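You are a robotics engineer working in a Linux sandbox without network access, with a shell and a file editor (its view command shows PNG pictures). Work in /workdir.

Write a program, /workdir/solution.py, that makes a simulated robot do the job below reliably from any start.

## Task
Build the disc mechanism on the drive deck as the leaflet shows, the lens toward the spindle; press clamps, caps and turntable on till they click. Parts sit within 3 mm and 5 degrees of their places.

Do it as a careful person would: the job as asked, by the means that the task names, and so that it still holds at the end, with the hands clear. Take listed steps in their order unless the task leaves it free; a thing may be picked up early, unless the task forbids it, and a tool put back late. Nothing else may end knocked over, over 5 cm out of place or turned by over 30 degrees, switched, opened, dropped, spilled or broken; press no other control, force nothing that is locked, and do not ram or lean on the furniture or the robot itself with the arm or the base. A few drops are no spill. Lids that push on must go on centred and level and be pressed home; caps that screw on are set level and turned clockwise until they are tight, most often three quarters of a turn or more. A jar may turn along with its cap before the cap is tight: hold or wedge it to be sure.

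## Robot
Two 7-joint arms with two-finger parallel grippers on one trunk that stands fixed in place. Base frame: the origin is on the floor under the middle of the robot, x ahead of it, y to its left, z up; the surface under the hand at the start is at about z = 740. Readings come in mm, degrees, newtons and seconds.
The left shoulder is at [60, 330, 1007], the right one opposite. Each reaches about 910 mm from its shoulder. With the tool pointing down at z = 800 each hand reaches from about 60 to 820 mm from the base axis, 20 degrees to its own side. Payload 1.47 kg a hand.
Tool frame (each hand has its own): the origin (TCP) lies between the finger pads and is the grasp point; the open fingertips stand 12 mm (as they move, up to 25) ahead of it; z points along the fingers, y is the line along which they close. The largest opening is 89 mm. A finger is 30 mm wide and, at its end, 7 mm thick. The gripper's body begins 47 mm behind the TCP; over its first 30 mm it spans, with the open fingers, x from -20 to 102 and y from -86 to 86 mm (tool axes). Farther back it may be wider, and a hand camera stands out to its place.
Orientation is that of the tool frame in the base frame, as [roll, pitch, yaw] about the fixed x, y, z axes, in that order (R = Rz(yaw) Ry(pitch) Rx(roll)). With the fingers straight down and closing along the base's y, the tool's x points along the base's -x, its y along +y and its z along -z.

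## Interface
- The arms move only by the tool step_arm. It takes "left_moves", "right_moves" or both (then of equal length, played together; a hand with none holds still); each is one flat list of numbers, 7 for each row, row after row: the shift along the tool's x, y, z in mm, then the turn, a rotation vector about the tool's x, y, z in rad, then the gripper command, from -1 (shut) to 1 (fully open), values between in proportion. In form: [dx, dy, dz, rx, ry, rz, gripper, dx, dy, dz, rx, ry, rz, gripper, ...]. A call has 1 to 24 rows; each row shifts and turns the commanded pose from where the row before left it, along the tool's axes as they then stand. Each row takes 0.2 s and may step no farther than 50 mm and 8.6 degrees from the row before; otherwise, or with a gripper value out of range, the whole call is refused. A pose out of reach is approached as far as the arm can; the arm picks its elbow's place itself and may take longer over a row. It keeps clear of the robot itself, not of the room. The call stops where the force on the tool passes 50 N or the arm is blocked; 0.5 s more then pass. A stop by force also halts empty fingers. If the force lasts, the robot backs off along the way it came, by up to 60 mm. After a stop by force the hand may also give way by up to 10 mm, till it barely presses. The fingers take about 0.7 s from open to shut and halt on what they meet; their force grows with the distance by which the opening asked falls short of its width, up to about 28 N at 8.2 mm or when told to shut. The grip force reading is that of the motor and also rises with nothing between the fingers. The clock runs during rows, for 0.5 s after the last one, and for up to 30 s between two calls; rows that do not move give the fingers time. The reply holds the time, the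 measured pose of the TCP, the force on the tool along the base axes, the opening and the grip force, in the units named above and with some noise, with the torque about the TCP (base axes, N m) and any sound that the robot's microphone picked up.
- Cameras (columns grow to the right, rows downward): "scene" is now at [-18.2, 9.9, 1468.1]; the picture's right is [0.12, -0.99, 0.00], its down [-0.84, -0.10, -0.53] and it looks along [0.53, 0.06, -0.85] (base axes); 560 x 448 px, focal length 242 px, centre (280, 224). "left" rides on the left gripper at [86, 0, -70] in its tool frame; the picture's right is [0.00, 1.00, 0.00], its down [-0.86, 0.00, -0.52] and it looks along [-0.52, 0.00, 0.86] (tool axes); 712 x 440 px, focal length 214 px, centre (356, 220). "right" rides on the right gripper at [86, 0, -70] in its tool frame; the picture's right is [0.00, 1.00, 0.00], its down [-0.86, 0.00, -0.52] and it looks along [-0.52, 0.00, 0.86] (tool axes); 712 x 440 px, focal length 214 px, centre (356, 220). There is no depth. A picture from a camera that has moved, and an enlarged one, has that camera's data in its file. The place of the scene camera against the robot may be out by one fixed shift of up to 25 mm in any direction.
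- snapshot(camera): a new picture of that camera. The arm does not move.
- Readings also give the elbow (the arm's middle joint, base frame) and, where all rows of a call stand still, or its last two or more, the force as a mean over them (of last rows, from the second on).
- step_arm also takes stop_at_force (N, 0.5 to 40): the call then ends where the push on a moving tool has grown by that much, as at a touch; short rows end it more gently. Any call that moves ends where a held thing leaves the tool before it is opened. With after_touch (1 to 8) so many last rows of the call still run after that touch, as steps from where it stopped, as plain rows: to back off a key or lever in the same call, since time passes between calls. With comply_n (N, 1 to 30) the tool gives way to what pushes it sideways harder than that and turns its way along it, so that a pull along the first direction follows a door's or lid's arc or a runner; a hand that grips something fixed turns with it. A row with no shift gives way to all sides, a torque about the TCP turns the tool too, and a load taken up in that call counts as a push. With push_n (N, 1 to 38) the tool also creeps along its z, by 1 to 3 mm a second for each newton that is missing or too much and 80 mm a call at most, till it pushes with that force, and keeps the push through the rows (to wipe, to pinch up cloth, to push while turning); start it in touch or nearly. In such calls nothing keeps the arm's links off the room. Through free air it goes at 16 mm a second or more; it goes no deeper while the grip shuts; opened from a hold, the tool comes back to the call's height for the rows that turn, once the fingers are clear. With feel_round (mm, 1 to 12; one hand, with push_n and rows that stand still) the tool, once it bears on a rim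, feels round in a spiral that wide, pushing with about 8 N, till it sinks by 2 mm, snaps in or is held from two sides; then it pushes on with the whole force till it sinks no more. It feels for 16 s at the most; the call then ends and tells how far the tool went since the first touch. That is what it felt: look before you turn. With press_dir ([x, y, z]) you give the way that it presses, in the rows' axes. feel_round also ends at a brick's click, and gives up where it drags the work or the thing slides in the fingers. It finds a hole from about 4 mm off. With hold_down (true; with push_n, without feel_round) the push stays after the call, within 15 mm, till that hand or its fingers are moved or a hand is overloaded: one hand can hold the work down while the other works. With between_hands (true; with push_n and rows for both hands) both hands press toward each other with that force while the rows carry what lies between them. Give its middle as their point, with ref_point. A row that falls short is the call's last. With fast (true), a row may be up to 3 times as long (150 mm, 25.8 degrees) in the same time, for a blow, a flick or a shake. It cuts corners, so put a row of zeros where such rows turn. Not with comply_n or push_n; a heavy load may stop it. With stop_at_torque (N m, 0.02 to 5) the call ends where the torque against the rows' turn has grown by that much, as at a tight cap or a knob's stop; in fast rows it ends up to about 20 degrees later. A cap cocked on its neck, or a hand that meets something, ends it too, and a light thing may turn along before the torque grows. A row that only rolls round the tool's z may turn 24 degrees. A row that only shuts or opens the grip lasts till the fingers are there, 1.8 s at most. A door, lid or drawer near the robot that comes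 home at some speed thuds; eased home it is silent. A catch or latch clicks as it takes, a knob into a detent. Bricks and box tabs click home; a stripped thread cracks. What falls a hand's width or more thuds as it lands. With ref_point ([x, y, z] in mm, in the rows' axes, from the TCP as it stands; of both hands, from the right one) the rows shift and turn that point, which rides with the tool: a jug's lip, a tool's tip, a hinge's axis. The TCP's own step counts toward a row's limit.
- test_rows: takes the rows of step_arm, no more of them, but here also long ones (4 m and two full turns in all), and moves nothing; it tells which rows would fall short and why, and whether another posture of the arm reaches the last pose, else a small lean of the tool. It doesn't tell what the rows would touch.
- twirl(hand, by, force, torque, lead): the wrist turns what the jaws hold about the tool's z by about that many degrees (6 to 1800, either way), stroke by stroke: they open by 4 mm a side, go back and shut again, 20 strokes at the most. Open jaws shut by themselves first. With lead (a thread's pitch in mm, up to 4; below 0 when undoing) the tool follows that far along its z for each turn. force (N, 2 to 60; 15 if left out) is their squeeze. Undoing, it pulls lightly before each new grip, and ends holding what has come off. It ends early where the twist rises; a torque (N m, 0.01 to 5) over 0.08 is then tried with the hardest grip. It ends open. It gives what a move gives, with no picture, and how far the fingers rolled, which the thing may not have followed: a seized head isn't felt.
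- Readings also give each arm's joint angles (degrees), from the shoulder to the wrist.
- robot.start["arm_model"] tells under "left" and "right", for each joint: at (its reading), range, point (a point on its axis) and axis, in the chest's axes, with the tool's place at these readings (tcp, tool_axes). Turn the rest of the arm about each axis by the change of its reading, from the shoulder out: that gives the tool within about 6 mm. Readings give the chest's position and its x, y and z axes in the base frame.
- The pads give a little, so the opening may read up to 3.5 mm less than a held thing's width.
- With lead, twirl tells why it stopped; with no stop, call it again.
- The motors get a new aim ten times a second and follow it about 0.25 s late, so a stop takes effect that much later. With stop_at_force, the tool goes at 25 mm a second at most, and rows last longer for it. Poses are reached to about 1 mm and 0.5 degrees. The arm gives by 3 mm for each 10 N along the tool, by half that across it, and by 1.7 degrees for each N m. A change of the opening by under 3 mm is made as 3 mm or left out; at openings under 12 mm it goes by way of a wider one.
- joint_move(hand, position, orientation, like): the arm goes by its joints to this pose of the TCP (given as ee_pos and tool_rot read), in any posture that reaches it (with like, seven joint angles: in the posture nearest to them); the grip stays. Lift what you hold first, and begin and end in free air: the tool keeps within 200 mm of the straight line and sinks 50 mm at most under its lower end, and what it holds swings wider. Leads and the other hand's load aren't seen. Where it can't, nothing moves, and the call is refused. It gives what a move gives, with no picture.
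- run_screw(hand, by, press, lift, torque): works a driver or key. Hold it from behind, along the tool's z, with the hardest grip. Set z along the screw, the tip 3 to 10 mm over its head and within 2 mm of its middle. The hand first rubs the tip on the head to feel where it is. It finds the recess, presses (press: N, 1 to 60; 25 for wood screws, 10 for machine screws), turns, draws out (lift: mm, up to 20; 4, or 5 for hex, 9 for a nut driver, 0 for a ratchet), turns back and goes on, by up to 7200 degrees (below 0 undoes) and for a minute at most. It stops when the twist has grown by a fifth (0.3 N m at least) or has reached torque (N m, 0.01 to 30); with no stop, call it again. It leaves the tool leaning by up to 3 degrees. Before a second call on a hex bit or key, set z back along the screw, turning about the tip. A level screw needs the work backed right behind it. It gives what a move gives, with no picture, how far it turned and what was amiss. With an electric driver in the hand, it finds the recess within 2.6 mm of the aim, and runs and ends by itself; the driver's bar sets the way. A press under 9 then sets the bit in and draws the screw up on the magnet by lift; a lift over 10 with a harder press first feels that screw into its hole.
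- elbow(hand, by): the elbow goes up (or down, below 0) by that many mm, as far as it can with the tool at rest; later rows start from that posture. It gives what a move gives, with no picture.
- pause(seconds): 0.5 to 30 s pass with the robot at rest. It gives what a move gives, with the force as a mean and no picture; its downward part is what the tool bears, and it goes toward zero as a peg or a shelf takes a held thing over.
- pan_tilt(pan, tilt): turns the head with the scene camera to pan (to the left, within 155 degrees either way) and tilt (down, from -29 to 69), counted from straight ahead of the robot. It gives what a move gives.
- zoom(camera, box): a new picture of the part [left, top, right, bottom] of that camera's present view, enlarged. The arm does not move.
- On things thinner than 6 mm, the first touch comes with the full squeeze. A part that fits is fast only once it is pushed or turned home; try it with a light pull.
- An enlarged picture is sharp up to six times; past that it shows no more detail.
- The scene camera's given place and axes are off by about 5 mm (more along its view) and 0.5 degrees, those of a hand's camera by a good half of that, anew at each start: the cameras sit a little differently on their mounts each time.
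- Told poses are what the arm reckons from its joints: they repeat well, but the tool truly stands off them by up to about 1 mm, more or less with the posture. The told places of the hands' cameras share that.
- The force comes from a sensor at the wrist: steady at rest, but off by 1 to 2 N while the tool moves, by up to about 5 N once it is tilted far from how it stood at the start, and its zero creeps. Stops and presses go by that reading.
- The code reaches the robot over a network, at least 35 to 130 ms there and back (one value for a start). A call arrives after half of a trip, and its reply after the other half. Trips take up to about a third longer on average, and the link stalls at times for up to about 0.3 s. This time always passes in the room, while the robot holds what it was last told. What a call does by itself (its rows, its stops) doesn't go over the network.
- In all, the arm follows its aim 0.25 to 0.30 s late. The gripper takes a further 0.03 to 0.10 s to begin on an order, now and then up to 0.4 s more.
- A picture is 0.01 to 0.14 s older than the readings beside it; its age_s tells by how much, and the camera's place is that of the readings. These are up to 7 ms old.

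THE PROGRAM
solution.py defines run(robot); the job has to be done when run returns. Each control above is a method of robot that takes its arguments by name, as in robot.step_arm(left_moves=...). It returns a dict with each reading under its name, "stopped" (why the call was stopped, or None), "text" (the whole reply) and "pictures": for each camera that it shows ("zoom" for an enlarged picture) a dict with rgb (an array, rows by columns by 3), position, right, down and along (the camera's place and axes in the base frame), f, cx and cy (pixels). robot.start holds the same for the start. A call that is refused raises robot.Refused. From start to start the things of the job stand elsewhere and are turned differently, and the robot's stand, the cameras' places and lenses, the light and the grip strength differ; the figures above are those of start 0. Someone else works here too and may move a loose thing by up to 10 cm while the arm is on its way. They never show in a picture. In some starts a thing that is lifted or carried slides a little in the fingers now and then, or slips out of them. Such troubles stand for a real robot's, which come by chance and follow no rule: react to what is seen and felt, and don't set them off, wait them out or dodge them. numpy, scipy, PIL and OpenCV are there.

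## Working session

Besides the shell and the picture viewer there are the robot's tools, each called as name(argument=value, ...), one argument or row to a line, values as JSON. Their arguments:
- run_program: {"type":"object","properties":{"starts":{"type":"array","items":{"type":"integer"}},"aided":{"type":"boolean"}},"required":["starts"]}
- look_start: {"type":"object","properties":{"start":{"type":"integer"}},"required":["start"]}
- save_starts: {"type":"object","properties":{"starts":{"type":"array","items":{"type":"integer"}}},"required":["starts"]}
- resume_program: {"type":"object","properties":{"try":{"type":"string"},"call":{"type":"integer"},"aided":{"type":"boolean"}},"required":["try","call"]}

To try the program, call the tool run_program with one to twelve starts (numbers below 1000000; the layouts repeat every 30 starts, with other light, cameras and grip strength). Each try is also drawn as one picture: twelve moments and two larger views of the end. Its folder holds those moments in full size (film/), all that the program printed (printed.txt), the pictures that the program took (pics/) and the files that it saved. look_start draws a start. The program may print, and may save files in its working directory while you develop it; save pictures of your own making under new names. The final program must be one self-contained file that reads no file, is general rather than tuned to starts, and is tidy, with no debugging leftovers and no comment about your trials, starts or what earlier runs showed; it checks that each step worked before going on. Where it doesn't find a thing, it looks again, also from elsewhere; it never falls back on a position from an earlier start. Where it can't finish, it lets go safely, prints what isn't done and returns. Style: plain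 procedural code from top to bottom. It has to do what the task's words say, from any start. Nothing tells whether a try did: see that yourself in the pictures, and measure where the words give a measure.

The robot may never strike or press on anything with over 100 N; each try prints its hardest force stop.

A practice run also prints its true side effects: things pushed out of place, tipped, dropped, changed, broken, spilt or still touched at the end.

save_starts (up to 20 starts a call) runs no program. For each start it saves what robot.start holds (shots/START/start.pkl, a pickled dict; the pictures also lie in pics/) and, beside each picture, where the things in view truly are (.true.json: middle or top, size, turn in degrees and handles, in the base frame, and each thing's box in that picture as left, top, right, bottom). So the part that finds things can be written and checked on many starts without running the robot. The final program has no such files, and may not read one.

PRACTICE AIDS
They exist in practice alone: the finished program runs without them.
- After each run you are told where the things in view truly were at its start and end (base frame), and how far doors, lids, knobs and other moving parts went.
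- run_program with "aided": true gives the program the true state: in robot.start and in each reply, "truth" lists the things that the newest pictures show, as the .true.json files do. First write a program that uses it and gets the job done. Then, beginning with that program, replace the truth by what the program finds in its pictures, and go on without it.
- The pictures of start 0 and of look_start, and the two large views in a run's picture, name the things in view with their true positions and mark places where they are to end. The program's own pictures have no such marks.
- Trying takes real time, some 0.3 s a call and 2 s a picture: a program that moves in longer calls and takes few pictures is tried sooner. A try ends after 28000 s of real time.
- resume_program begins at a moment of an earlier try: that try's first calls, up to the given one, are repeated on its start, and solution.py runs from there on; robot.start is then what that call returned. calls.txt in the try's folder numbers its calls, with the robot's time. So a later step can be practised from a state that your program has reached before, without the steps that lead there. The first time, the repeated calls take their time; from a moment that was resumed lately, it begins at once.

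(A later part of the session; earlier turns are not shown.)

```bash
cd /workdir && cat src/d_fit.py src/e_move.py
```

```text
# ---------------------------------------------------------------- fitting models to pictures

def make_view(picture, mount=np.eye(4), blockers=()):
    """A picture with its camera's pose, and the (model, pose) pairs that may hide things in it."""
    axes = Rotation.from_matrix(np.column_stack([picture[k] for k in ('right', 'down', 'along')])).as_matrix()
    return SimpleNamespace(camera=pose(picture['position'], axes) @ mount, f=picture['f'],
                           centre=np.array([picture['cx'], picture['cy']]) - 0.5,
                           rgb=picture['rgb'], blurred={}, blockers=list(blockers))


def project(view, points):
    """Pixels and depths of points."""
    local = place(inverse(view.camera), points)
    depth = np.maximum(local[..., 2:], 1e-3)
    return view.centre + view.f * local[..., :2] / depth, depth[..., 0]


def in_sight(view, points, margin=3):
    pixels, depth = project(view, points)
    size = np.array(view.rgb.shape[1::-1])
    seen = (depth > 10) & (pixels > margin).all(1) & (pixels < size - 1 - margin).all(1)
    for model, frame in view.blockers:
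        back = inverse(frame)
        eye = place(back, view.camera[:3, 3])
        seen[seen] = cast(model, eye, place(back, points[seen]) - eye).min(1) > 1
    return seen


def sample(view, pixels, blur):
    """The colours at an array of pixels, after a blur of about that many pixels."""
    level = int(np.clip(round(2 * np.log2(max(blur, 0.1))), -1, 6))
    if level not in view.blurred:
        view.blurred[level] = cv2.GaussianBlur(view.rgb.astype(np.float32), (0, 0), 2 ** (level / 2))
    grid = pixels.reshape(len(pixels), -1, 2).astype(np.float32)
    colours = cv2.remap(view.blurred[level], grid, None, cv2.INTER_LINEAR, borderMode=cv2.BORDER_REPLICATE)
    return colours.reshape(*pixels.shape[:-1], 3)


def edges_in_view(view, model, frame):
    """The model's edge points and tangents that the view shows, in the model's frame."""
    edges = visible_edges(model, place(inverse(frame), view.camera[:3, 3]))
    points = place(frame, edges[:, :3])
    end_on = np.abs((unit(points - view.camera[:3, 3]) * (edges[:, 3:] @ frame[:3, :3].T)).sum(1)) > 0.96
    return edges[in_sight(view, points) & ~end_on]


def match_edges(view, edges, frame, reach):
    """For each edge point the best edge of the picture within about reach mm of it.

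    Gives the points, the directions in which they were searched, how far off the picture's edges
    lie that way (mm), and how well each is matched (0 to 1).
    """
    points = place(frame, edges[:, :3])
    pixels, depth = project(view, points)
    along = unit(project(view, points + 0.1 * edges[:, 3:] @ frame[:3, :3].T)[0] - pixels)
    across = along[:, ::-1] * [-1, 1]
    rays = (pixels - view.centre) / view.f
    normals = np.c_[across, -(across * rays).sum(1)] @ view.camera[:3, :3].T
    scale = view.f / np.median(depth)
    step = max(0.6, reach * scale / 5)
    steps = np.arange(-12, 13) * step
    sideways = np.linspace(-1, 1, 5) * max(1.5, 0.6 * scale, 1.5 * step)
    grid = (pixels[:, None, None] + steps[:, None, None] * across[:, None, None]
            + sideways[:, None] * along[:, None, None])
    profile = sample(view, grid, 0.8 * step).mean(2)
    change = np.linalg.norm(profile[:, 2:] - profile[:, :-2], axis=2)
    before, here, after = change[:, :-2], change[:, 1:-1], change[:, 2:]
    peak = (here >= before) & (here > after)
    fine = np.where(peak, 0.5 * (before - after) / np.minimum(before - 2 * here + after, -1e-6), 0)
    distance = (steps[2:-2] + fine * step) * (depth / view.f)[:, None]
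    contrast = here / (profile[:, 2:-2].mean(2) + 25) * max(1, 1.5 / step)
    quality = peak * contrast ** 2 / (contrast ** 2 + 0.07 ** 2) * np.exp(-0.5 * (distance / max(reach, 0.7 / scale)) ** 2)
    best = (quality * contrast ** 0.25).argmax(1)[:, None]
    return (points, normals, np.take_along_axis(distance, best, 1)[:, 0], np.take_along_axis(quality, best, 1)[:, 0])


def firmness(shifts, turns, axes=np.eye(3)):
    """How firmly a pose is known that is good to these shifts (mm) and turns (degrees) along the axes."""
    spread = np.r_[np.broadcast_to(shifts, 3), np.radians(np.broadcast_to(turns, 3))]
    both = np.kron(np.eye(2), axes)
    return both @ np.diag(spread ** -2.0) @ both.T


def fit(views, model, frame, reaches=(2, 1.4, 1, 0.7, 0.5, 0.3, 0.2, 0.15), known=None):
    """Draw a pose onto the edges in the views; known is a (pose, firmness) that holds it too.

    Gives the pose, and the share of the model's edges that the views bear out.
    """
    support = 0.0
    for reach in reaches:
        normal, right, qualities = firmness(4 * reach, 20 * reach), np.zeros(6), []
        for view in views:
            edges = edges_in_view(view, model, frame)
            if len(edges) < 4:
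                continue
            points, normals, distance, quality = match_edges(view, edges, frame, reach)
            rows = np.c_[normals, np.cross(points - frame[:3, 3], normals)]
            weights = quality / (0.25 + reach) ** 2
            normal += rows.T @ (rows * weights[:, None])
            right += rows.T @ (weights * distance)
            qualities.append(quality)
        if not qualities:
            return frame, 0.0
        if known:
            normal += known[1]
            right += known[1] @ offset(known[0], frame)
        frame = nudged(frame, np.linalg.solve(normal, right))
        support = np.concatenate(qualities).mean()
    return frame, support


def rail_ends(view, frame):
    """The ends of the bright streak that a rail near this pose makes over the dark deck, and how plain they are."""
    steps, sideways = np.arange(-62, 62, 0.25), np.arange(-32, 33) * 0.25
    across = unit(np.cross(frame[:3, 2], frame[:3, 3] - view.camera[:3, 3]))
    grid = place(frame, np.outer(steps, Z))[:, None] + np.outer(sideways, across)
    light = np.log(ndimage.uniform_filter1d(sample(view, project(view, grid)[0], 0.7).max(2), 13, axis=1) + 40)
    streak = light - np.maximum(np.roll(light, 14, 1), np.roll(light, -14, 1))
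    rows = np.arange(len(steps))
    lines = [np.round(np.interp(steps, (-38, 38), ends)).astype(int) for ends in product(range(16, 49), repeat=2)]
    columns = max(lines, key=lambda columns: streak[rows, columns][np.abs(steps) < 36].sum())
    rise = 7.5 * ndimage.gaussian_filter1d(light[rows, columns], 3, order=1)
    ends, plain = [], []
    for side in (-1, 1):
        best = (-side * rise * np.exp(-0.5 * ((steps - side * 38.5) / 14) ** 2)).argmax()
        end = grid[best, columns[best]]
        slant = np.radians(angle(end - view.camera[:3, 3], side * frame[:3, 2]))
        ends.append(end - side * 1.8 * max(1 / np.tan(slant), 0) * frame[:3, 2])
        plain.append(-side * rise[best])
    return np.array(ends), min(plain)


def fit_rail(view, frame):
    """Shift and tilt a rail that the view shows lengthwise onto its ends, if they are plain."""
    ends, plain = rail_ends(view, frame)
    across = unit(np.cross(frame[:3, 2], frame[:3, 3] - view.camera[:3, 3]))

    def moved(values):
        return nudged(frame, np.r_[values[0] * frame[:3, 2], values[1] * across])

    def misfit(values):
        return (project(view, place(moved(values), RAIL_ENDS))[0] - project(view, ends)[0]).ravel()

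    return moved(least_squares(misfit, [0, 0]).x) if plain > 0.3 else frame


def rail_lies(view, frame):
    """Whether the view shows a rail in just this pose."""
    ends, plain = rail_ends(view, frame)
    off = place(inverse(frame), ends) - RAIL_ENDS
    note('rail', plain, np.linalg.norm(off[:, :2], axis=1), off[:, 2].mean(), off[1, 2] - off[0, 2])
    return plain > 0.3 and np.linalg.norm(off[:, :2], axis=1).max() < 1.7 and abs(off[:, 2].mean()) < 2 and np.ptp(off[:, 2]) < 1.4


# ---------------------------------------------------------------- the arms

HANDS = ('left', 'right')
SIDE = {'left': 1, 'right': -1}
DOWN = turn(Y, 180)  # fingers straight down, camera toward the robot
FULL_GAP = 89.2
LEAST_GAP = 12.5  # smaller openings are reached only by way of a wider one
GIVE = 0.3  # mm by which the arm gives for each newton along the tool
READY = np.array([0.0, -35, 0, 135, 0, 80, 80])
PARKED = np.array([0.0, -62, 0, 125, 0, 117, 0])


def other(hand):
    return HANDS[1 - HANDS.index(hand)]


def arm_chain(hand, joints):
    """The tool's pose at these joint angles (rad), with a point on each joint's axis and the axis."""
    arm = cell.arms[hand]
    chain, points, axes = arm.chest, [], []
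    for point, axis, change in zip(arm.points, arm.axes, joints - arm.joints):
        points.append(place(chain, point))
        axes.append(chain[:3, :3] @ axis)
        about = cv2.Rodrigues(axis * change)[0]
        chain = chain @ pose(point - about @ point, about)
    return chain @ arm.tool, np.array(points), np.array(axes)


def from_shoulder(hand, position):
    return position - place(cell.arms[hand].chest, cell.arms[hand].points[0])


def posture(hand, tool):
    """Joint angles (degrees) with the elbow up that reach the pose well inside their ranges, or None."""
    upright = aligning(tool[:3, 2], -Z) @ tool
    toward = np.degrees(np.arctan2(*from_shoulder(hand, place(tool, [0, 0, -250]))[1::-1]))
    roll = SIDE[hand] * (heading(upright) - toward)
    joints = np.radians([-SIDE[hand] * toward, 20, 0, 105, 0, 55, (roll + 180) % 360 - 180])
    for _ in range(30):
        reached, points, axes = arm_chain(hand, joints)
        error = np.r_[offset(tool, reached) * [1, 1, 1, 300, 300, 300], -100 * joints[2]]
        if np.abs(error).max() < 0.01:
            joints = (np.degrees(joints) + 180) % 360 - 180
            inside = 20 < joints[3] < 178 and abs(joints[4]) < 110 and -80 < joints[5] < 150 and abs(joints[6]) < 163
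            return joints if inside else None
        slope = np.r_[np.cross(axes, reached[:3, 3] - points).T, 300 * axes.T, 100 * np.eye(7)[2:3]]
        step = np.linalg.solve(slope.T @ slope + 100 * np.eye(7), slope.T @ error)
        joints = joints + step * min(1, 0.5 / np.abs(step).max())
    return None


def tool_pose(hand):
    axes = Rotation.from_euler('xyz', cell.reading[hand + '_tool_rot'], degrees=True).as_matrix()
    return pose(cell.reading[hand + '_ee_pos'], axes)


def joint_angles(hand):
    return np.array(cell.reading[hand + '_joint angles'])


def finger_gap(hand):
    return cell.reading[hand + '_finger_gap']


def tool_force(hand):
    return np.array(cell.reading[hand + '_force'])


def waypoints(start, goal, step):
    """Poses a row apart on the straight way from the start to the goal."""
    whole = offset(goal, start)
    count = int(np.ceil(max(np.linalg.norm(whole[:3]) / step, np.linalg.norm(whole[3:]) / 0.13) - 1e-3))
    return [nudged(start, whole * (row + 1) / count) for row in range(count)]


def rows_through(hand, poses):
    arm, rows = cell.arms[hand], []
    for before, after in zip([arm.aim] + poses, poses):
        relative = inverse(before) @ after
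        rows += [*relative[:3, 3], *rotation_vector(relative[:3, :3]), 2 * arm.opening / FULL_GAP - 1]
    return {hand + '_moves': [float(value) for value in rows]}


def heed(reading):
    cell.reading = reading
    cell.clicked |= 'snap' in reading['text'] or 'click' in reading['text']


def hold_still():
    heed(cell.robot.pause(seconds=0.5))


def play(hand, poses, **options):
    """Take the tool through the poses. Tells whether it ran to the end without a stop."""
    arm = cell.arms[hand]
    for first in range(0, len(poses), 24):
        piece = poses[first:first + 24]
        heed(cell.robot.step_arm(**rows_through(hand, piece), **options))
        arm.aim = piece[-1]
        behind = np.linalg.norm(offset(tool_pose(hand), arm.aim).reshape(2, 3), axis=1) * [1, 100]
        if cell.reading['stopped'] or behind.max() > 3 + 2 * GIVE * np.linalg.norm(tool_force(hand)):
            arm.aim = tool_pose(hand)
            return False
    return True


def move(hand, goal, step=45.0, **options):
    """A short straight move."""
    return play(hand, waypoints(cell.arms[hand].aim, goal, step), **options)


def set_opening(hand, gap):
    arm = cell.arms[hand]
    if arm.opening != min(gap, FULL_GAP):
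        arm.opening = float(min(gap, FULL_GAP))
        play(hand, [arm.aim] * 2)


def settle(hand, goal):
    """Take out what the tool is still short of a pose that it has nearly reached."""
    for _ in range(4):
        error = offset(goal, tool_pose(hand))
        if np.linalg.norm(error[:3] * [1, 1, 0.5]) < 0.3 and np.linalg.norm(error[3:]) < 0.008:
            break
        if not move(hand, nudged(cell.arms[hand].aim, error)):
            return False
    return True


def swing(hand, joints, halvings=2):
    """Go by the joints into this posture, in halves if that is refused. Tells whether the arm got there."""
    goal = arm_chain(hand, np.radians(joints))[0]
    orientation = Rotation.from_matrix(goal[:3, :3]).as_euler('xyz', degrees=True)
    try:
        heed(cell.robot.joint_move(hand=hand, position=goal[:3, 3].tolist(), orientation=orientation.tolist(), like=joints.tolist()))
    except cell.robot.Refused:
        return halvings > 0 and all(swing(hand, end, halvings - 1) for end in ((joint_angles(hand) + joints) / 2, joints))
    arrived = not cell.reading['stopped'] and np.linalg.norm(tool_pose(hand)[:3, 3] - goal[:3, 3]) < 3
    cell.arms[hand].aim = goal if arrived else tool_pose(hand)
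    return arrived


# ---------------------------------------------------------------- keeping clear

def surface_points(solids, spacing):
    """Points all over the faces of boxes."""
    found = []
    for s in solids:
        ticks = [np.linspace(a, b, int(np.ceil((b - a) / spacing)) + 1) for a, b in zip(s.low, s.high)]
        grid = np.stack(np.meshgrid(*ticks), -1).reshape(-1, 3)
        found.append(grid[((grid == s.low) | (grid == s.high)).any(1)])
    return np.vstack(found)


BODY_POINTS = surface_points(HAND_BODY + HAND_CAMERA, 12)


@lru_cache
def finger_points(gap):
    """Points on the fingers, closer together toward the tips, whose corners are rounded."""
    solids = finger_solids(gap)
    points = np.vstack([surface_points(solids[0:2] + solids[4:6], 3.5), surface_points(solids[2:4] + solids[6:8], 8)])
    corner = (np.abs(points[:, 0]) == 15) & (points[:, 2] == tip_ahead(gap))
    points[corner] -= np.sign(points[corner]) * [0.9, 0, 0.9]
    return points


def distances(model, local, within=np.inf):
    """How far each point, given in the model's frame, lies outside it (below 0 inside), counted up to within."""
    near = ((model.bounds[:, 0] < local.max(0) + within) & (model.bounds[:, 1] > local.min(0) - within)).all(1)
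    boxes, cones, local = model.boxes[near[:len(model.boxes)]], model.cones[near[len(model.boxes):]], local[:, None, :]
    beyond = np.maximum(boxes[:, 0] - local, local - boxes[:, 1])
    radial = np.linalg.norm(local[..., :2] - cones[:, :2], axis=2) - np.maximum(cones[:, 2], cones[:, 4])
    axial = np.maximum(cones[:, 3] - local[..., 2], local[..., 2] - cones[:, 5])
    beyond = np.concatenate([beyond, np.stack([radial, axial, np.full_like(axial, -1e3)], 2)], 1)
    return (np.linalg.norm(np.maximum(beyond, 0), axis=2) + np.minimum(beyond.max(2), 0)).min(1, initial=within)


def things(but=None):
    """The (model, pose) of everything known to stand on the table, the mat aside."""
    fixed = [(DECK_BODY, cell.deck), (STANDS, cell.mat), (LEAFLET_BLOCK, cell.leaflet), (SURROUNDINGS, cell.mat)]
    parts = [(SHAPES[part.kind], part.frame) for part in cell.parts if part is not but and part.frame is not None]
    return [(model, frame) for model, frame in fixed if frame is not None] + parts


def room_for(points, obstacles, enough=20.0):
    """The least distance from the points to the obstacles, counted up to enough."""
    least, low, high = enough, points.min(0), points.max(0)
    for model, frame in obstacles:
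        middle = place(frame, model.middle)
        if np.maximum(low - middle, middle - high).max() < model.radius + least:
            local = place(inverse(frame), points)
            near = local[((local > model.low - least - 1) & (local < model.high + least + 1)).all(1)]
            if len(near):
                least = min(least, distances(model, near, max(least, 0)).min())
    return least


def over_ground(points):
    """The least height of the points over the table, the mat and the deck's top."""
    grounds = [(model, frame) for model, frame in ((MAT_BLOCK, cell.mat), (DECK_TOP, cell.deck)) if frame is not None]
    return min(points[:, 2].min() - TABLE_Z, room_for(points, grounds, 100))


def link_points(hand, joints):
    """Points along the middle of the arm, from the shoulder to the hand."""
    tool, points, axes = arm_chain(hand, np.radians(joints))
    forearm = points[4] + axes[4] * ((points[3] - points[4]) @ axes[4])
    corners = [points[1], points[3], forearm, points[5], place(tool, -220 * Z), place(tool, -60 * Z)]
    return np.vstack([np.linspace(a, b, 6) for a, b in zip(corners, corners[1:])])


def between_arms(hand, links, other_joints):
    return np.linalg.norm(links[:, None] - link_points(other(hand), other_joints), axis=2).min() - 150


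def arm_room(hand, joints):
    """How much room the arm's links have in this posture, the other arm counted."""
    links = link_points(hand, joints)
    return min(over_ground(links) - 50, room_for(links[:-2], things(), 100) - 50,
               between_arms(hand, links, joint_angles(other(hand))))


def within_reach(hand, tool, but=None):
    """Whether the arm reaches the pose with its links and the hand's body clear of everything."""
    body, obstacles = place(tool, BODY_POINTS), things(but)
    if over_ground(body) < 8 or room_for(body, obstacles, 8) < 6:
        return False
    joints = posture(hand, tool)
    if joints is None:
        return False
    links = link_points(hand, joints)
    low = links[14:-5][links[14:-5, 2] < 1130]
    return (over_ground(links[:-5]) > 75 and room_for(links[:-5], obstacles, 75) > 70 and between_arms(hand, links, PARKED) > 40
            and (np.linalg.norm(low[:, :2] - links[0, :2], axis=1) > 150).all())


def raised(frame, height):
    return shift(z=height) @ frame


def swing_clear(hand, joints):
    """Swing into the posture high over the table, by way of another one where the arm has no room."""
    def clear(start, end, margin):
        needed = min(margin, arm_room(hand, start))
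        for between in np.linspace(start, end, 16)[1:]:
            body = place(arm_chain(hand, np.radians(between))[0], BODY_POINTS[::5])
            if arm_room(hand, between) < needed or body[:, 2].min() < 900 or room_for(body, things(), 40) < 30:
                return False
        return True

    now = joint_angles(hand)
    if clear(now, joints, 25):
        return swing(hand, joints)
    chance = np.random.default_rng(0)
    for margin in np.linspace(20, -10, 2000):
        detour = now + chance.random() * (joints - now) + chance.normal(size=7) * [20, 20, 20, 12, 12, 10, 0]
        if clear(now, detour, margin) and clear(detour, joints, margin):
            return swing(hand, detour) and swing(hand, joints)
    return False


def travel(hand, goal, but=None):
    """Go up clear of everything, across, and down to the goal. Tells whether the tool got there."""
    arm = cell.arms[hand]
    park(other(hand))
    if arm.parked and not swing_clear(hand, READY):
        return False
    arm.parked = False
    points = np.vstack([BODY_POINTS, finger_points(round(finger_gap(hand)))[::5]])
    if arm.holds:
        points = np.vstack([points, place(arm.grip, SHAPES[arm.holds.kind].points[::3])])
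    obstacles = things(but or arm.holds)

    def clear(joints):
        swept = place(arm_chain(hand, np.radians(joints))[0], points)
        return over_ground(swept) > 25 and room_for(swept, obstacles, 12) > 11 and arm_room(hand, joints) > 15

    for floor in MAT_Z + np.array([32, 55, 76, 110, 150, 200]):
        start, end = [raised(frame, max(0, floor - place(frame, points)[:, 2].min())) for frame in (arm.aim, goal)]
        first, last = posture(hand, start), posture(hand, end)
        if first is not None and last is not None and all(map(clear, np.linspace(first, last, 20))):
            return move(hand, start) and swing(hand, last) and move(hand, goal, 25, stop_at_force=15)
    if np.abs(joint_angles(hand) - READY).max() < 5:
        return False
    toward = arm_chain(hand, np.radians(READY))[0][:3, 3] - arm.aim[:3, 3]
    return (move(hand, raised(arm.aim, max(0, 900 - arm.aim[2, 3]))) and move(hand, pose(0.3 * toward) @ arm.aim)
            and swing_clear(hand, READY) and travel(hand, goal, but))


def park(hand):
    """Fold the arm back over its shoulder."""
    arm = cell.arms[hand]
    if not arm.parked:
        move(hand, raised(arm.aim, max(0, 900 - arm.aim[2, 3])))
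        arm.parked = swing_clear(hand, np.r_[PARKED[:6], joint_angles(hand)[6]])
```

```bash
cd /workdir && cat src/i_handle.py src/z_run.py
```

```text
# ---------------------------------------------------------------- handling the parts

SLIDES = [(0, 0, 0), (0, 4, 0), (0, 8, 0), (0, -4, 0), (4, 0, 0), (-4, 0, 0), (8, 0, 0), (-8, 0, 0),
          (0, 0, 12), (0, 0, -12), (0, 0, 25), (0, 0, -25)]  # how a part may have moved in the fingers: x, z and pitch


def still_held(hand):
    arm = cell.arms[hand]
    return max(arm.width - 4.5, 0.7) < finger_gap(hand) < arm.width + 3


def feel_round(hand):
    """Push straight down, feeling round for the seat, and ease off again."""
    arm = cell.arms[hand]
    play(hand, [arm.aim] * 5, push_n=12, press_dir=(-arm.aim[2, :3]).tolist(), feel_round=4)
    reached = tool_pose(hand)
    arm.aim = raised(reached, -GIVE * tool_force(hand)[2])
    move(hand, reached)


def press(hand, most):
    """Press straight down, harder and harder up to this force or till it clicks, and ease off again."""
    arm, start = cell.arms[hand], tool_pose(hand)
    for _ in range(14):
        force = tool_force(hand)
        if cell.clicked or force[2] > most - 1 or np.linalg.norm(offset(tool_pose(hand), start)[:3]) > 5:
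            break
        play(hand, [pose(GIVE * np.r_[force[:2] / 2, -min(7, most - force[2])]) @ arm.aim] * 2)
        note('pressing', offset(tool_pose(hand), start), tool_force(hand))
    note('pressed', most, tool_pose(hand)[2, 3], tool_force(hand), cell.clicked)
    move(hand, tool_pose(hand))


def let_go(hand, gap, back):
    """Open the fingers and draw them away along this direction."""
    arm = cell.arms[hand]
    set_opening(hand, gap)
    arm.holds = None
    move(hand, pose(32 * back) @ arm.aim, 10)
    arm.aim = tool_pose(hand)


def bear_on_ground(hand, width, unloaded):
    """Set the open fingertips on the ground, to get as much as can be of a low part between them."""
    arm = cell.arms[hand]
    move(hand, arm.aim @ shift(z=max(0, tip_ahead(width) - tip_ahead(arm.opening))))
    for _ in range(8):
        if tool_force(hand)[2] - unloaded < (5 if width == RAIL_WIDTH else 1):
            move(hand, arm.aim @ shift(z=0.8))
    note('bearing', tool_force(hand)[2] - unloaded, offset(arm.aim, tool_pose(hand)))


def take(part, plan):
    """Come down on the part, grip it and lift it. Tells whether it is in the fingers."""
    hand, arm, model = plan.hand, cell.arms[plan.hand], SHAPES[part.kind]
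    set_opening(hand, plan.opening)
    if not travel(hand, part.frame @ plan.tool @ shift(z=-30)):
        note('no way to the part')
        return False
    hold_still()
    view = look(hand, middle_of(part.kind, part.frame), model.radius + 8)
    frame, support = fit([view], model, part.frame, (1.4, 1, 0.7, 0.5, 0.3), (part.frame, firmness((1.5, 1.5, 0.05), 0.3)))
    note('last look', support, offset(frame, part.frame))
    keep('last', [view], kind=part.kind, frame=frame)
    if support < 0.3 - 0.04 * len(part.failed):
        return False
    part.frame = pose(frame[:3, 3], part.frame[:3, :3])
    goal = part.frame @ plan.tool
    settle(hand, goal @ shift(z=-20))
    unloaded = tool_force(hand)[2]
    move(hand, arm.aim @ shift(z=20), 5, stop_at_force=6)
    note('down', offset(tool_pose(hand), goal), tool_force(hand))
    if place(inverse(tool_pose(hand)), goal[:3, 3])[2] > 1.8:
        move(hand, arm.aim @ shift(z=-30))
        return False
    if over_ground(place(goal, finger_points(plan.width)) - Z) < 0:
        bear_on_ground(hand, plan.width, unloaded)
    set_opening(hand, max(plan.width - 1, LEAST_GAP))  # meets the part gently
    set_opening(hand, 0)
    arm.grip = pose(place(inverse(tool_pose(hand)), goal[:3, 3]) * [1, 0, 1]) @ inverse(plan.tool)
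    arm.holds, arm.width, arm.taken_at = part, plan.width, goal
    note('gripped', finger_gap(hand), cell.reading[hand + '_finger_force'], tool_force(hand) - unloaded * Z, offset(tool_pose(hand), goal))
    part.lifted |= still_held(hand)
    if not still_held(hand) and part.failed:
        write_off(part)
    elif still_held(hand) and move(hand, raised(arm.aim, 26), 7) and still_held(hand):
        return True
    let_go(hand, plan.opening, -goal[:3, 2])
    return False


def set_down(hand, part, tools):
    """Set the held part down from the first of these tool poses that works, or else where it was taken."""
    arm = cell.arms[hand]
    for tool in tools[:4] + [arm.taken_at]:
        note('set down', tool, posture(hand, tool))
        if travel(hand, raised(tool, 15)):
            move(hand, raised(tool, -3), 3, stop_at_force=3)
            note('touch', offset(tool_pose(hand), tool), tool_force(hand))
        if not still_held(hand) or np.linalg.norm(offset(tool_pose(hand), tool)[:3]) < 8:
            break
    else:
        move(hand, raised(arm.aim, TABLE_Z - arm.aim[2, 3]), 5, stop_at_force=3)
    move(hand, raised(arm.aim, 0.7))
    part.frame = landed(part.kind, tool_pose(hand) @ arm.grip)
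    let_go(hand, drop_gap(arm.width), Z)


def sight_in_hand(hand, part):
    """Measure how the part sits in the fingers, where it may have slid. Tells whether it was made out."""
    arm, model, tool = cell.arms[hand], SHAPES[part.kind], tool_pose(hand)
    part.frame = tool @ arm.grip
    if arm.width == RAIL_LENGTH:  # held at the very tips, it cannot slide and stay
        return True
    view = look(hand, middle_of(part.kind, part.frame), model.radius + 12)
    pad = shift(z=tip_ahead(arm.width) - 4)
    found = [(fit_rail(view, part.frame), 1)] if part.kind == 'rail' else []
    for x, z, pitch in SLIDES * (part.kind != 'rail'):
        guess = tool @ shift(x, 0, z) @ pad @ turn(Y, pitch) @ inverse(pad) @ arm.grip
        frame, support = fit([view], model, guess, known=(guess, firmness((2, 0.5, 0.5), (0.1, 2, 0.1), tool[:3, :3])))
        found.append((frame, support - 0.08 * bool(found)))
    frame, support = max(found, key=lambda entry: entry[1])
    note('in hand', [found[0][1], support], offset(inverse(tool) @ frame, arm.grip))
    keep('held', [view], kind=part.kind, frame=frame)
    if support > 0.2:
        arm.grip, part.frame = inverse(tool) @ frame, frame
    return support > 0.2


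def sight_deck(hand, point):
    """Look at the deck, closest round the point, and follow its drift. Gives the views and its pose in them, or None."""
    middle = place(cell.deck, 20 * Z)
    views = [look(hand, point, 55), look(hand, middle, 125)]
    deck, support = deck_in_views(views, cell.deck)
    if support < 0.55:
        guesses = [cell.deck @ turn(Z, degrees) for degrees in range(-5, 6)]
        rough = best_slide([charted(views[1], middle, 190, 0.8)], DECK, guesses, 20)[1]
        deck, support = max((deck, support), deck_in_views(views, rough), key=lambda entry: entry[1])
    note('deck', support, offset(deck, cell.deck))
    keep('deck', views, deck=deck)
    cell.deck_seen = support > 0.45
    if cell.deck_seen:
        put_deck(deck)
    return views, deck if cell.deck_seen else None


def line_up(hand, part, home, entry):
    """Bring the held part just over its place on the deck. Gives the tool's pose with the part home, or None."""
    arm = cell.arms[hand]
    hold_still()
    if not still_held(hand) or not sight_in_hand(hand, part):
        return None
    deck = sight_deck(hand, place(cell.deck, home[:3, 3]))[1]
    if deck is None:
        return None
    held = release_pose(home, arm.width) @ inverse(arm.grip)
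    if angle(held[:3, 2], -Z) > 28 or finger_room(cell.deck @ held, (arm.width,), part)[0] < -0.7:
        return None
    return deck @ held if settle(hand, raised(deck @ held, entry + 2.5)) else None


def lower(hand, goal, slack):
    """Lower the held part onto its seat, feeling round where it stands on a rim. Tells whether it is down."""
    arm = cell.arms[hand]

    def height():
        return tool_pose(hand)[2, 3] - goal[2, 3]

    move(hand, raised(arm.aim, -height() - 2), 3, stop_at_force=6)
    note('lowered', offset(tool_pose(hand), goal), tool_force(hand))
    if height() > slack and still_held(hand) and arm.holds.kind != 'rail':
        feel_round(hand)
        note('felt', offset(tool_pose(hand), goal))
    return height() < slack + 0.5 and np.linalg.norm(offset(tool_pose(hand), goal)[:2]) < 4.5


def sits(hand, part, home):
    """Look whether the part sits in its place on the deck, and not on top of it."""
    hold_still()
    views, deck = sight_deck(hand, place(cell.deck, home[:3, 3]))
    if deck is None:
        return False
    if part.kind == 'rail':
        return rail_lies(views[0], deck @ home)
    guesses = [raised(deck @ home, height) for height in (0, 3, 6)]
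    found = [fit(views, SHAPES[part.kind], guess, (1.4, 1, 0.7, 0.5, 0.3), (guess, firmness(0.5, 1))) for guess in guesses]
    frame, support = found[0]
    error = offset(frame, deck @ home)
    note('sits', [entry[1] for entry in found], error)
    keep('placed', views[:1], kind=part.kind, frame=frame)
    higher = any(rival > support + 0.05 and np.linalg.norm(offset(pose_found, frame)[:3]) > 2 for pose_found, rival in found)
    return support > 0.35 and not higher and np.linalg.norm(error[:3]) < 2.3 and np.linalg.norm(error[3:]) < np.radians(3)


def press_on_top(hand, part):
    """Press the part home with the tips of the shut fingers, harder and harder till it clicks."""
    top = place(part.frame, SHAPES[part.kind].high * Z)
    tools = [pose(top) @ turn(Z, heading(cell.arms[hand].aim) + 180 + degrees) @ over_origin(0, 0, aside, pitch)
             for aside, pitch in ((0, 0), (-14, 12)) for degrees in sorted(range(-150, 181, 30), key=abs)]
    for hand, tool in product((hand, other(hand)), tools):
        if strain(hand, tool, part) < np.inf and finger_room(tool, (0,), part)[0] > 1 and travel(hand, raised(tool, 10)):
            set_opening(hand, 0)
            settle(hand, raised(tool, 8))
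            move(hand, raised(cell.arms[hand].aim, -10), 3, stop_at_force=5)
            press(hand, 44)
            let_go(hand, 0, Z)
            return


def set_in(hand, part, home, entry):
    """Carry the held part to its place, lower it, press it if it clicks, and let go. Tells whether it sits."""
    arm = cell.arms[hand]
    if not travel(hand, raised(cell.deck @ release_pose(home, arm.width), entry + 10) @ inverse(arm.grip)):
        note('no way to the seat')
        return False
    for _ in range(2):
        goal = line_up(hand, part, home, entry)
        if goal is None:
            return False
        if lower(hand, goal, 2.2 if part.kind in CLICKS else 1.5) or cell.clicked:
            break
        move(hand, raised(arm.aim, goal[2, 3] + entry + 10 - arm.aim[2, 3]), 5)
    else:
        return False
    if part.kind in CLICKS and still_held(hand) and not cell.clicked:
        press(hand, 18)
    in_place = still_held(hand)
    let_go(hand, release_gap(arm.width), Z)
    part.frame = cell.deck @ home
    if part.kind not in CLICKS:
        return sits(hand, part, home)
    if in_place and not cell.clicked:
        press_on_top(hand, part)
    return cell.clicked


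def carry(part, plan, seat, entry):
    """Take the part by this plan, to its seat or to a better place. Tells whether it sits."""
    hand, arm, tried = plan.hand, cell.arms[plan.hand], (plan.hand, part.frame @ plan.tool)
    note('plan', hand, plan.cost, plan.opening, plan.home is not None, part.frame @ plan.tool)
    spots = best_spots(hand, part, inverse(plan.tool), plan.width, seat) if plan.home is None else None
    if spots == [] or not take(part, plan):
        part.failed.append(tried)
        return False
    if plan.home is not None:
        if set_in(hand, part, plan.home, entry):
            part.seat = plan.home
            return True
        part.failed.append(tried)
    if arm.holds and still_held(hand):
        set_down(hand, part, spots or best_spots(hand, part, arm.grip, arm.width, seat))
    elif arm.holds:
        note('LOST', tool_pose(hand))
        part.frame, arm.holds = landed(part.kind, tool_pose(hand) @ arm.grip), None
    if on_deck(middle_of(part.kind, part.frame) + 25 * Z) and not on_deck(middle_of(part.kind, part.frame)):
        part.frame = raised(part.frame, 25)
    return False


def found_home(part, seat):
    """The pose in which the part, as just seen, sits in the seat, after a press if it needs one; None if it does not."""
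    hand, local = min(HANDS, key=lambda hand: cell.arms[hand].parked), inverse(cell.deck) @ part.frame
    loose = 3 if part.kind in CLICKS else 1

    def miss(home):
        turned = max(angle(local[:3, axis], home[:3, axis]) for axis in ((1, 2) if part.kind in ('clamp', 'pickup') else (2,)))
        away = offset(local, home)
        return max(np.linalg.norm(away[:2]) / 2, away[2] / (1.4 * loose), turned / (3 * loose))

    home = min(seat_poses(part.kind, seat), key=miss)
    if part.kind not in CLICKS:
        return home if miss(home) < 1 or miss(home) < 2 and sits(hand, part, home) else None
    if miss(home) < 1 and not cell.clicked:
        press_on_top(hand, part)
    return home if miss(home) < 1 and cell.clicked else None


def make_room(hand, part):
    """Take the nearest loose part away from one that the fingers cannot get at."""
    def apart(neighbour):
        return room_for(place(part.frame, SHAPES[part.kind].points), [(SHAPES[neighbour.kind], neighbour.frame)], 60)

    loose = [neighbour for neighbour in cell.parts if neighbour is not part and neighbour.seat is None and neighbour.frame is not None]
    for neighbour in sorted(loose, key=apart)[:1]:
        if apart(neighbour) < 45 and examine(hand, neighbour, cell.arms[hand].aim):
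            plan = choose_grip(neighbour, neighbour.frame, None)
            if plan:
                carry(neighbour, plan, None, 0)


def next_part(kind):
    """The loose part of this kind to go for: one that lies on the deck, or else one that has given little trouble."""
    def rank(part):
        return (1, 0) if part.frame is None else (-int(on_deck(middle_of(kind, part.frame))), len(part.failed) // 4)
    return min((part for part in cell.parts if part.kind == kind and part.seat is None), key=rank)


def assemble(kind, seat, entry):
    """Find a part of this kind and put it in its seat, trying anew after a mishap. Tells whether it sits."""
    cell.clicked, cell.seatings = False, {}
    for attempt in range(16):
        if not cell.deck_seen and not get_bearings():
            return False
        part = next_part(kind)
        if part.frame is None:
            search_for(HANDS[0], part, None)
        if part.frame is None:
            return False
        position, plan = middle_of(kind, part.frame), choose_grip(part, part.frame, seat)
        hand, facing = (plan.hand, part.frame @ plan.tool) if plan else (HANDS[int(position[1] < 0)], DOWN)
        if attempt % 4 == 3:
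            identify(views_round(hand, position), True)
        if part.frame is not None and not examine(hand, part, facing):
            write_off(part)
        if part.frame is None:
            search_for(hand, part, position)
            continue
        part.seat = found_home(part, seat)
        if part.seat is not None:
            return True
        plan = choose_grip(part, part.frame, seat)
        if plan is None:
            note('no plan')
            make_room(hand, part)
        elif carry(part, plan, seat, entry):
            return True
    return False


# ---------------------------------------------------------------- the job

def begin(robot):
    cell.robot, cell.reading, cell.clicked = robot, robot.start, False
    cell.mat, cell.deck, cell.leaflet, cell.deck_seen = None, None, None, False
    cell.arms, cell.seatings = {}, {}
    cell.blanks, cell.leads = {kind: [] for kind in SHAPES}, {kind: [] for kind in SHAPES}
    cell.parts = [SimpleNamespace(kind=kind, frame=None, seat=None, lifted=False, faint=0, failed=[]) for kind, _, _ in STEPS]
    chest = pose(robot.start['chest position'], np.array(robot.start['chest axes']).T)
    for hand in HANDS:
        model = robot.start['arm_model'][hand]
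        cell.arms[hand] = SimpleNamespace(
            chest=chest, joints=np.radians(model['at']), points=np.array(model['point']), axes=unit(np.array(model['axis'])),
            tool=pose(model['tcp'], np.array(model['tool_axes']).T), aim=tool_pose(hand), opening=FULL_GAP, parked=False,
            mount=np.eye(4), sightings=[], white=np.ones(3), holds=None, grip=None, width=0, taken_at=None)


def both_views():
    hold_still()
    return [hand_view(hand, cell.robot.snapshot(camera=hand)['pictures'][hand]) for hand in HANDS]


def get_bearings():
    """Find mat, leaflet and deck, looking again from further out till each hand has made out the deck."""
    views = both_views()
    if cell.mat is None:
        find_mat(views)
    for outward in (0, 12, -12):
        for hand in HANDS[::-1]:
            move(hand, raised(cell.arms[hand].aim, max(0, 900 - cell.arms[hand].aim[2, 3])))
            swing_clear(hand, READY + outward * np.array([0, 1, 0, -1, 0, 0, 1]))
            cell.arms[hand].parked = False
        views += both_views()
        keep('overview', views)
        if find_mat(views):
            find_leaflet(views)
            find_deck(views)
            cell.deck_seen = any([study_deck(hand) for hand in HANDS])
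        if cell.deck_seen:
            break
    return cell.deck_seen


def survey():
    """Look the table over with both hands, to place mat and leaflet exactly and to find the parts."""
    views = [hiding(view, [(DECK_BLOCK, cell.deck)]) for hand in HANDS[::-1] for view in sweep(hand)]
    cell.mat = fit(views, MAT_TOP, cell.mat, (6, 4, 3, 2, 1.5, 1, 0.7), lying_flat(cell.mat))[0]
    fit_leaflet(views, cell.leaflet)
    if views:
        identify(views, False)


def build(steps):
    """Do the steps in their order. Gives those that are left undone."""
    for index, (kind, seat, entry) in enumerate(steps):
        keep('step', [])
        try:
            done = assemble(kind, seat, entry)
        except cell.robot.Refused as refusal:
            print('A call was refused:', refusal)
            done = False
        note('STEP', kind, done)
        if not done:
            return steps[index:]
    return []


def still_sits(part):
    """Look, from several sides if need be, whether the part is still in its seat."""
    for hand in sorted(HANDS, key=lambda hand: cell.arms[hand].parked):
        for tool in viewpoints(hand, part.frame[:3, 3], 160, 40)[::3]:
            if travel(hand, tool) and sits(hand, part, part.seat):
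                return True
    return False


def check_pickup():
    """The pickup lies loose on its rails: put it back if later steps have shifted it. Gives what is left undone."""
    pickup = next(part for part in cell.parts if part.kind == 'pickup')
    if still_sits(pickup):
        return []
    pickup.seat = None
    return build([step for step in STEPS if step[0] == 'pickup'])


def run(robot):
    begin(robot)
    undone = STEPS
    if get_bearings():
        survey()
        undone = build(STEPS) or check_pickup()
    for hand in HANDS:
        if cell.arms[hand].holds:
            set_down(hand, cell.arms[hand].holds, [])
        park(hand)
    print('Not fitted: ' + ', '.join(kind for kind, _, _ in undone) if undone else 'The mechanism is built.')
```

```bash
cd /workdir && cat src/g_find.py
```

```text
# ---------------------------------------------------------------- finding the parts

def set_on(model, frame, position, height):
    """The pose, turned as the frame is, with the model's middle over the position and its foot at this height."""
    turned = pose(axes=frame[:3, :3])
    return shift(*(position - place(turned, model.middle))[:2], height - place(turned, model.points)[:, 2].min()) @ turned


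def on_deck(position):
    local = place(inverse(cell.deck), position)
    return local[2] > 19 and (np.abs(local[:2]) < DECK.high[:2]).all()


def grounds_near(kind, position, reach):
    """The slopes and heights at which such a part may lie near the position: flat, or tipped over the mat's edge."""
    if on_deck(position):
        return [(np.eye(4), MAT_Z + level) for level in DECK_LEVELS]
    radius, local = SHAPES[kind].radius, place(inverse(cell.mat), position)
    beyond = np.abs(local[:2]) - MAT.high[:2]
    grounds = [(np.eye(4), height) for height, there in ((MAT_Z, beyond.max() < reach), (TABLE_Z, beyond.max() > -reach)) if there]
    for axis in (0, 1):
        if abs(beyond[axis] - radius / 2) < reach + radius and kind != 'rail':
            hinge = np.cross(Z, np.sign(local[axis]) * cell.mat[:3, axis])
            grounds += [(turn(hinge, degrees), TABLE_Z) for degrees in (12, 22, 33)]
    return grounds


def resting_poses(kind, position, reach, lies):
    return [set_on(SHAPES[kind], slope @ turn(Z, degrees) @ attitude, position, height)
            for slope, height in grounds_near(kind, position, reach) for attitude, yaws in lies for degrees in yaws]


def middle_of(kind, frame):
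    return place(frame, SHAPES[kind].middle)


def rests(kind, frame, slack):
    """Whether the part could lie in this pose: by itself, or leaning on the mat, a stand or the deck."""
    points = place(frame, SHAPES[kind].points)
    if on_deck(middle_of(kind, frame)):
        seated = [(SHAPES[part.kind], part.frame) for part in cell.parts if part.seat is not None]
        return abs(room_for(points, [(DECK_TOP, cell.deck), (DECK_BODY, cell.deck)] + seated)) < slack + 1
    middle = place(inverse(cell.mat), middle_of(kind, frame))
    on_mat = points[:, 2].min() > MAT_Z - 1
    if middle[0] < -205 or points[:, 2].min() < TABLE_Z - slack or on_mat and (np.abs(middle[:2]) > MAT.high[:2] + slack).any():
        return False
    apart = room_for(points, [(STANDS, cell.mat), (DECK_BODY, cell.deck)] + [(MAT, cell.mat)] * (not on_mat))
    attitudes = LIES[kind] + (RARELY_LIES[kind] if kind != 'rail' else [])
    return apart > -slack and (apart < slack or any(abs(frame[2, 2] - attitude[2, 2]) < 1e-3 for attitude, _ in attitudes))


def likeness(views, kind, frame):
    """The share of the part's paint that the views show where the pose puts it."""
    matches = [np.ones(1)]
    for view in views:
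        points, paints = painted_points(SHAPES[kind], place(inverse(frame), view.camera[:3, 3]))
        seen = in_sight(view, place(frame, points))
        if seen.any():
            maps = paint_maps(sample(view, project(view, place(frame, points[seen]))[0], 1), cell.arms[view.hand].white)
            matches.append(maps[paints[seen], np.arange(seen.sum())] > 0)
    return np.concatenate(matches).mean()


def best_view(views, position):
    """The view that shows most of what lies round the position, from nearest."""
    square = np.r_[position[:2], MAT_Z] + surface_points(box(-60, 60, -60, 60, 0, 20), 20)
    return max(views, key=lambda view: in_sight(view, square).mean() - 0.002 * np.linalg.norm(view.camera[:3, 3] - position))


def candidates(views, kinds, rare):
    """For each kind, the few places on the table that look most like it."""
    scored = {kind: [] for kind in kinds}
    for x, y in product(range(-168, 230, 64), range(-504, 540, 64)):
        centre = place(cell.mat, [x, y, 0])
        level = charted(best_view(views, centre), centre, 110)
        shown = ndimage.uniform_filter(level.paints[:, 55:-55, 55:-55], (1, 4, 4)).max((1, 2)) > 0.5
        for kind in kinds:
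            if level.seen[70:-70, 70:-70].any() and (kind not in MARK or shown[list(PAINTS).index(MARK[kind])]):
                frames = resting_poses(kind, centre, 32, LIES[kind] + RARELY_LIES[kind] * rare)
                slid = [slide([level], SHAPES[kind], frame, 38) for frame in frames]
                scored[kind] += [(score, middle_of(kind, frame)) for score, frame in slid if rests(kind, frame, 3.5)]
    found = {kind: [] for kind in kinds}
    for kind in kinds:
        for _, position in sorted(scored[kind], key=lambda entry: -entry[0]):
            if len(found[kind]) < 8 and all(np.linalg.norm(position - kept) > 18 for kept in found[kind]):
                found[kind].append(position)
    return found


def hiding(view, items):
    """The view with more things that hide what lies behind them."""
    return SimpleNamespace(**{**vars(view), 'blockers': view.blockers + list(items)})


def locate(views, kind, position, reach, tumbles=0):
    """The score and best pose of such a part within reach of the position, with so many leaning poses tried too."""
    model = SHAPES[kind]
    twins = [(SHAPES[part.kind], part.frame) for part in cell.parts if part.frame is not None
             and (part.kind == kind and part.seat is not None or (kind, part.kind) == ('rail', 'clamp'))]
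    levels = [charted(hiding(view, twins), position, 2 * model.radius + reach + 5 + 20 * on_deck(position), 1.2,
                      130 if on_deck(position) else 25, DECK_BORDERS * (kind == 'rail')) for view in views]
    found = []
    for lies, doubt in ((LIES, 0), (RARELY_LIES, 0.1 if kind == 'rail' or on_deck(position) else 1)):
        slid = sorted((slide(levels, model, frame, reach) for frame in resting_poses(kind, position, reach, lies[kind])),
                      key=lambda entry: -entry[0])
        found += [(score - doubt - 2 * (not rests(kind, frame, 2.5)), score, frame) for score, frame in slid[:40]]
    found.sort(key=lambda entry: -entry[0])
    chance = np.random.default_rng(0)
    for trial, size in enumerate(np.geomspace(1, 0.1, tumbles)):
        index = trial % 6
        step = size * chance.normal(size=6) * [0, 0, 5, 0.4, 0.4, 0.15]
        score, frame = slide(levels, model, nudged(found[index][2] @ pose(model.middle), step) @ pose(-model.middle), 6)
        if score - 0.3 > found[index][0] and rests(kind, frame, 2.5):
            found[index] = (score - 0.3, score, frame)
    return max(found, key=lambda entry: entry[0])[1:]


def spot_taken(kind, frame, but=None):
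    """Whether a part in this pose would lie in something else that is known."""
    model = SHAPES[kind]
    core = place(frame, model.middle + 0.6 * (model.points - model.middle))
    solid = [thing for thing in things(but) if thing[0] is not SURROUNDINGS]
    return room_for(np.vstack([core, middle_of(kind, frame)]), solid) < -3.5 * on_deck(middle_of(kind, frame))


def mistrust(kind, frame):
    """What is taken off the score at a place where closer looks have not found such a part."""
    return 0.8 * sum(np.linalg.norm((middle_of(kind, frame) - blank)[:2]) < 20 for blank in cell.blanks[kind])


def gone(part, views):
    """Whether the views show the part's place on the table, and nothing like it there."""
    position = middle_of(part.kind, part.frame)
    showing = [view for view in views if in_sight(view, place(part.frame, SHAPES[part.kind].points)).all()]
    if on_deck(position) or not showing:
        return False
    return all(locate([view], part.kind, position, 10)[0] < 0.6 * LEAST_SCORE[part.kind] for view in showing)


def identify(views, rare):
    """Forget the parts that the views show to be gone, and give those without a pose the best places found."""
    views = [hiding(view, [(DECK_BLOCK, cell.deck), (LEAFLET_BLOCK, cell.leaflet)]) for view in views]
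    for part in cell.parts:
        if part.frame is not None and gone(part, views):
            part.frame = None
    missing = [part for part in cell.parts if part.frame is None]
    kinds = [kind for kind in LEAST_SCORE if any(part.kind == kind for part in missing)]
    for kind, positions in candidates(views, kinds, rare).items():
        positions = [position for position in positions if room_for(position[None], things()) > 0]
        located = [locate([best_view(views, position)], kind, position, 7) for position in positions]
        leads = sorted(((score - mistrust(kind, frame), frame) for score, frame in located), key=lambda lead: -lead[0])
        cell.leads[kind] += leads
        for score, frame in leads:
            free = [part for part in missing if part.kind == kind and part.frame is None]
            note('candidate', kind, score, frame, spot_taken(kind, frame))
            if free and score > LEAST_SCORE[kind] and not spot_taken(kind, frame):
                free[0].frame = frame


def sweep(hand, higher=0):
    """Pictures of this hand's side of the table, strip by strip."""
    views = []
    set_opening(hand, FULL_GAP)
    for y in np.arange(-375, 430, 133)[::SIDE[hand]]:
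        tool = cell.mat @ shift(-10, y, 0) @ turn(Z, -90 * SIDE[hand]) @ shift(50 - higher, 0, 220 + higher / 2) @ DOWN
        if SIDE[hand] * place(cell.mat, y * Y)[1] > 0 and travel(hand, tool):
            hold_still()
            views += [look(hand, place(cell.mat, [x, y, 0]), 105) for x in (-100, 85)]
            keep('tile', views[-2:])
    return views


def unrolled(kind, frame):
    """The pose, for a rail with its x axis as nearly down as can be."""
    across = unit(np.cross(Z, frame[:3, 2]))
    return pose(frame[:3, 3], np.c_[np.cross(across, frame[:3, 2]), across, frame[:3, 2]]) if kind == 'rail' else frame


def levelled(part, frame):
    """The pose set flat on the mat, the table or the deck's top; None where the part plainly does not lie so."""
    kind, middle = part.kind, middle_of(part.kind, frame)
    for attitude, _ in LIES[kind] + [UPRIGHT] * (kind != 'rail'):
        if kind in ('clamp', 'pickup') or abs(attitude[2, 2]) > 0.9:
            axis, wanted = frame[:3, :3] @ attitude[2, :3], Z
        else:
            axis, wanted = frame[:3, 2], frame[:3, 2] * [1, 1, 0]
        for height in (MAT_Z + DECK_LEVELS[0],) if on_deck(middle) else (MAT_Z, TABLE_Z):
            flat = set_on(SHAPES[kind], aligning(axis, wanted) @ frame, middle, height)
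            free_rail = kind == 'rail' and rests(kind, flat, 1) and room_for(place(flat, SHAPES[kind].points), things(part)) > -1
            if max(angle(axis, wanted) / 3.5, abs(middle_of(kind, flat)[2] - middle[2]) / 2.5) < (1.6 if free_rail else 1):
                return flat
    return None


def stereo_views(hand, point, reach, facing):
    """Two close pictures of a place, taken side by side, by this hand and turned as in facing if that can be."""
    ground = shift(*point[:2], MAT_Z + 35 * on_deck(point))
    for hand, height, degrees in product((hand, other(hand)), (150, 190, 240), sorted(range(-150, 181, 30), key=abs)):
        middle = ground @ turn(Z, heading(facing) + 180 + degrees) @ shift(60, 0, height - 70) @ DOWN
        pair = [middle @ shift(y=y) for y in (-50, 50)]
        pair.sort(key=lambda tool: np.linalg.norm(tool[:3, 3] - cell.arms[hand].aim[:3, 3]))
        fingers = finger_points(cell.arms[hand].opening)
        free = all(room_for(place(tool, fingers), things()) > 8 and within_reach(hand, tool) for tool in (*pair, middle))
        if free and travel(hand, pair[0]):
            hold_still()
            first = look(hand, point, reach)
            move(hand, pair[1], 34)
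            hold_still()
            return [first, look(hand, point, reach)]
    return []


def examine(hand, part, facing):
    """Look closely at where the part should lie and take its exact pose. Tells whether it is there."""
    kind, model, position = part.kind, SHAPES[part.kind], middle_of(part.kind, part.frame)
    views = stereo_views(hand, position, model.radius + 22, facing)
    keep('examine', views, kind=kind, position=position)
    if not views:
        return False
    for tumbles in (1200,) if on_deck(position) else (0, 1200):
        score, rough = locate(views, kind, position, 16, tumbles)
        frame, support = fit(views, model, rough, known=(rough, firmness(2, 5)))
        note('examine', kind, score, support, likeness(views, kind, frame), frame, offset(frame, rough), tumbles)
        plain = score / LEAST_SCORE[kind] + support > 1.62 - part.faint and support > (0.25 if tumbles else 0.4)
        if plain and likeness(views, kind, frame) > 0.3 - part.faint and not spot_taken(kind, frame, part):
            flat = levelled(part, frame)
            if flat is not None:
                frame = fit(views, model, flat, (1, 0.7, 0.5, 0.3), lying_flat(flat, 3))[0]
            part.frame = unrolled(kind, frame)
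            return True
    return False


def search_views(part, views):
    keep('search', views)
    for rare in (False, True):
        if views and part.frame is None:
            identify(views, rare)


def views_round(hand, position):
    """Pictures from high up of all that lies round a place."""
    arm = cell.arms[hand]
    set_opening(hand, FULL_GAP)
    stations = viewpoints(hand, np.r_[position[:2], MAT_Z], 290, 0) or viewpoints(hand, np.r_[position[:2], MAT_Z], 260, 100)
    if not stations or not travel(hand, min(stations, key=lambda tool: angle(tool[:3, 0], arm.aim[:3, 0]))):
        return []
    hold_still()
    return [look(hand, position + side * arm.aim[:3, 0], 100) for side in (-60, 60)]


def follow_lead(part, least):
    """Give the part the best place found in this search, if its score is at least this share of a plain one."""
    leads = [(score, frame) for score, frame in cell.leads[part.kind] if not spot_taken(part.kind, frame)]
    score, frame = max(leads, key=lambda lead: lead[0], default=(-np.inf, None))
    note('lead', score, frame)
    if score > least * LEAST_SCORE[part.kind]:
        part.frame = frame


def search_deck(hand, part):
    """Look for a part that may have fallen on the deck."""
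    for x in (-58, 58):
        views = stereo_views(hand, place(cell.deck, [x, 0, 30]), 85, cell.arms[hand].aim)
        keep('searchdeck', views, kind=part.kind, x=x)
        for dx, y in product((-28, 28), (-48, 0, 48)) if views else ():
            score, frame = locate(views, part.kind, place(cell.deck, [x + dx, y, 30]), 36)
            if likeness(views, part.kind, frame) > 0.25:
                cell.leads[part.kind].append((score - mistrust(part.kind, frame), frame))
    follow_lead(part, 0.8)


def write_off(part):
    """Note that the part was not to be had where it seemed to lie."""
    cell.blanks[part.kind].append(middle_of(part.kind, part.frame))
    part.frame = None


def search_for(hand, part, near):
    """Look for a part: round the place where it was, on the deck, and all over the table; at last a faint lead will do."""
    cell.leads[part.kind] = []
    if near is not None:
        search_views(part, views_round(hand, near))
    if part.frame is None and part.lifted:
        search_deck(hand, part)
    for side in (hand, other(hand)):
        if part.frame is None:
            search_views(part, sweep(side, 0 if near is not None else 60))
    if part.frame is None and part.faint and not part.lifted:
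        search_deck(hand, part)
    if part.frame is None:
        follow_lead(part, 0.1)
        part.faint = min(part.faint + 0.15, 0.45)
    note('searched', part.kind, part.frame)
```

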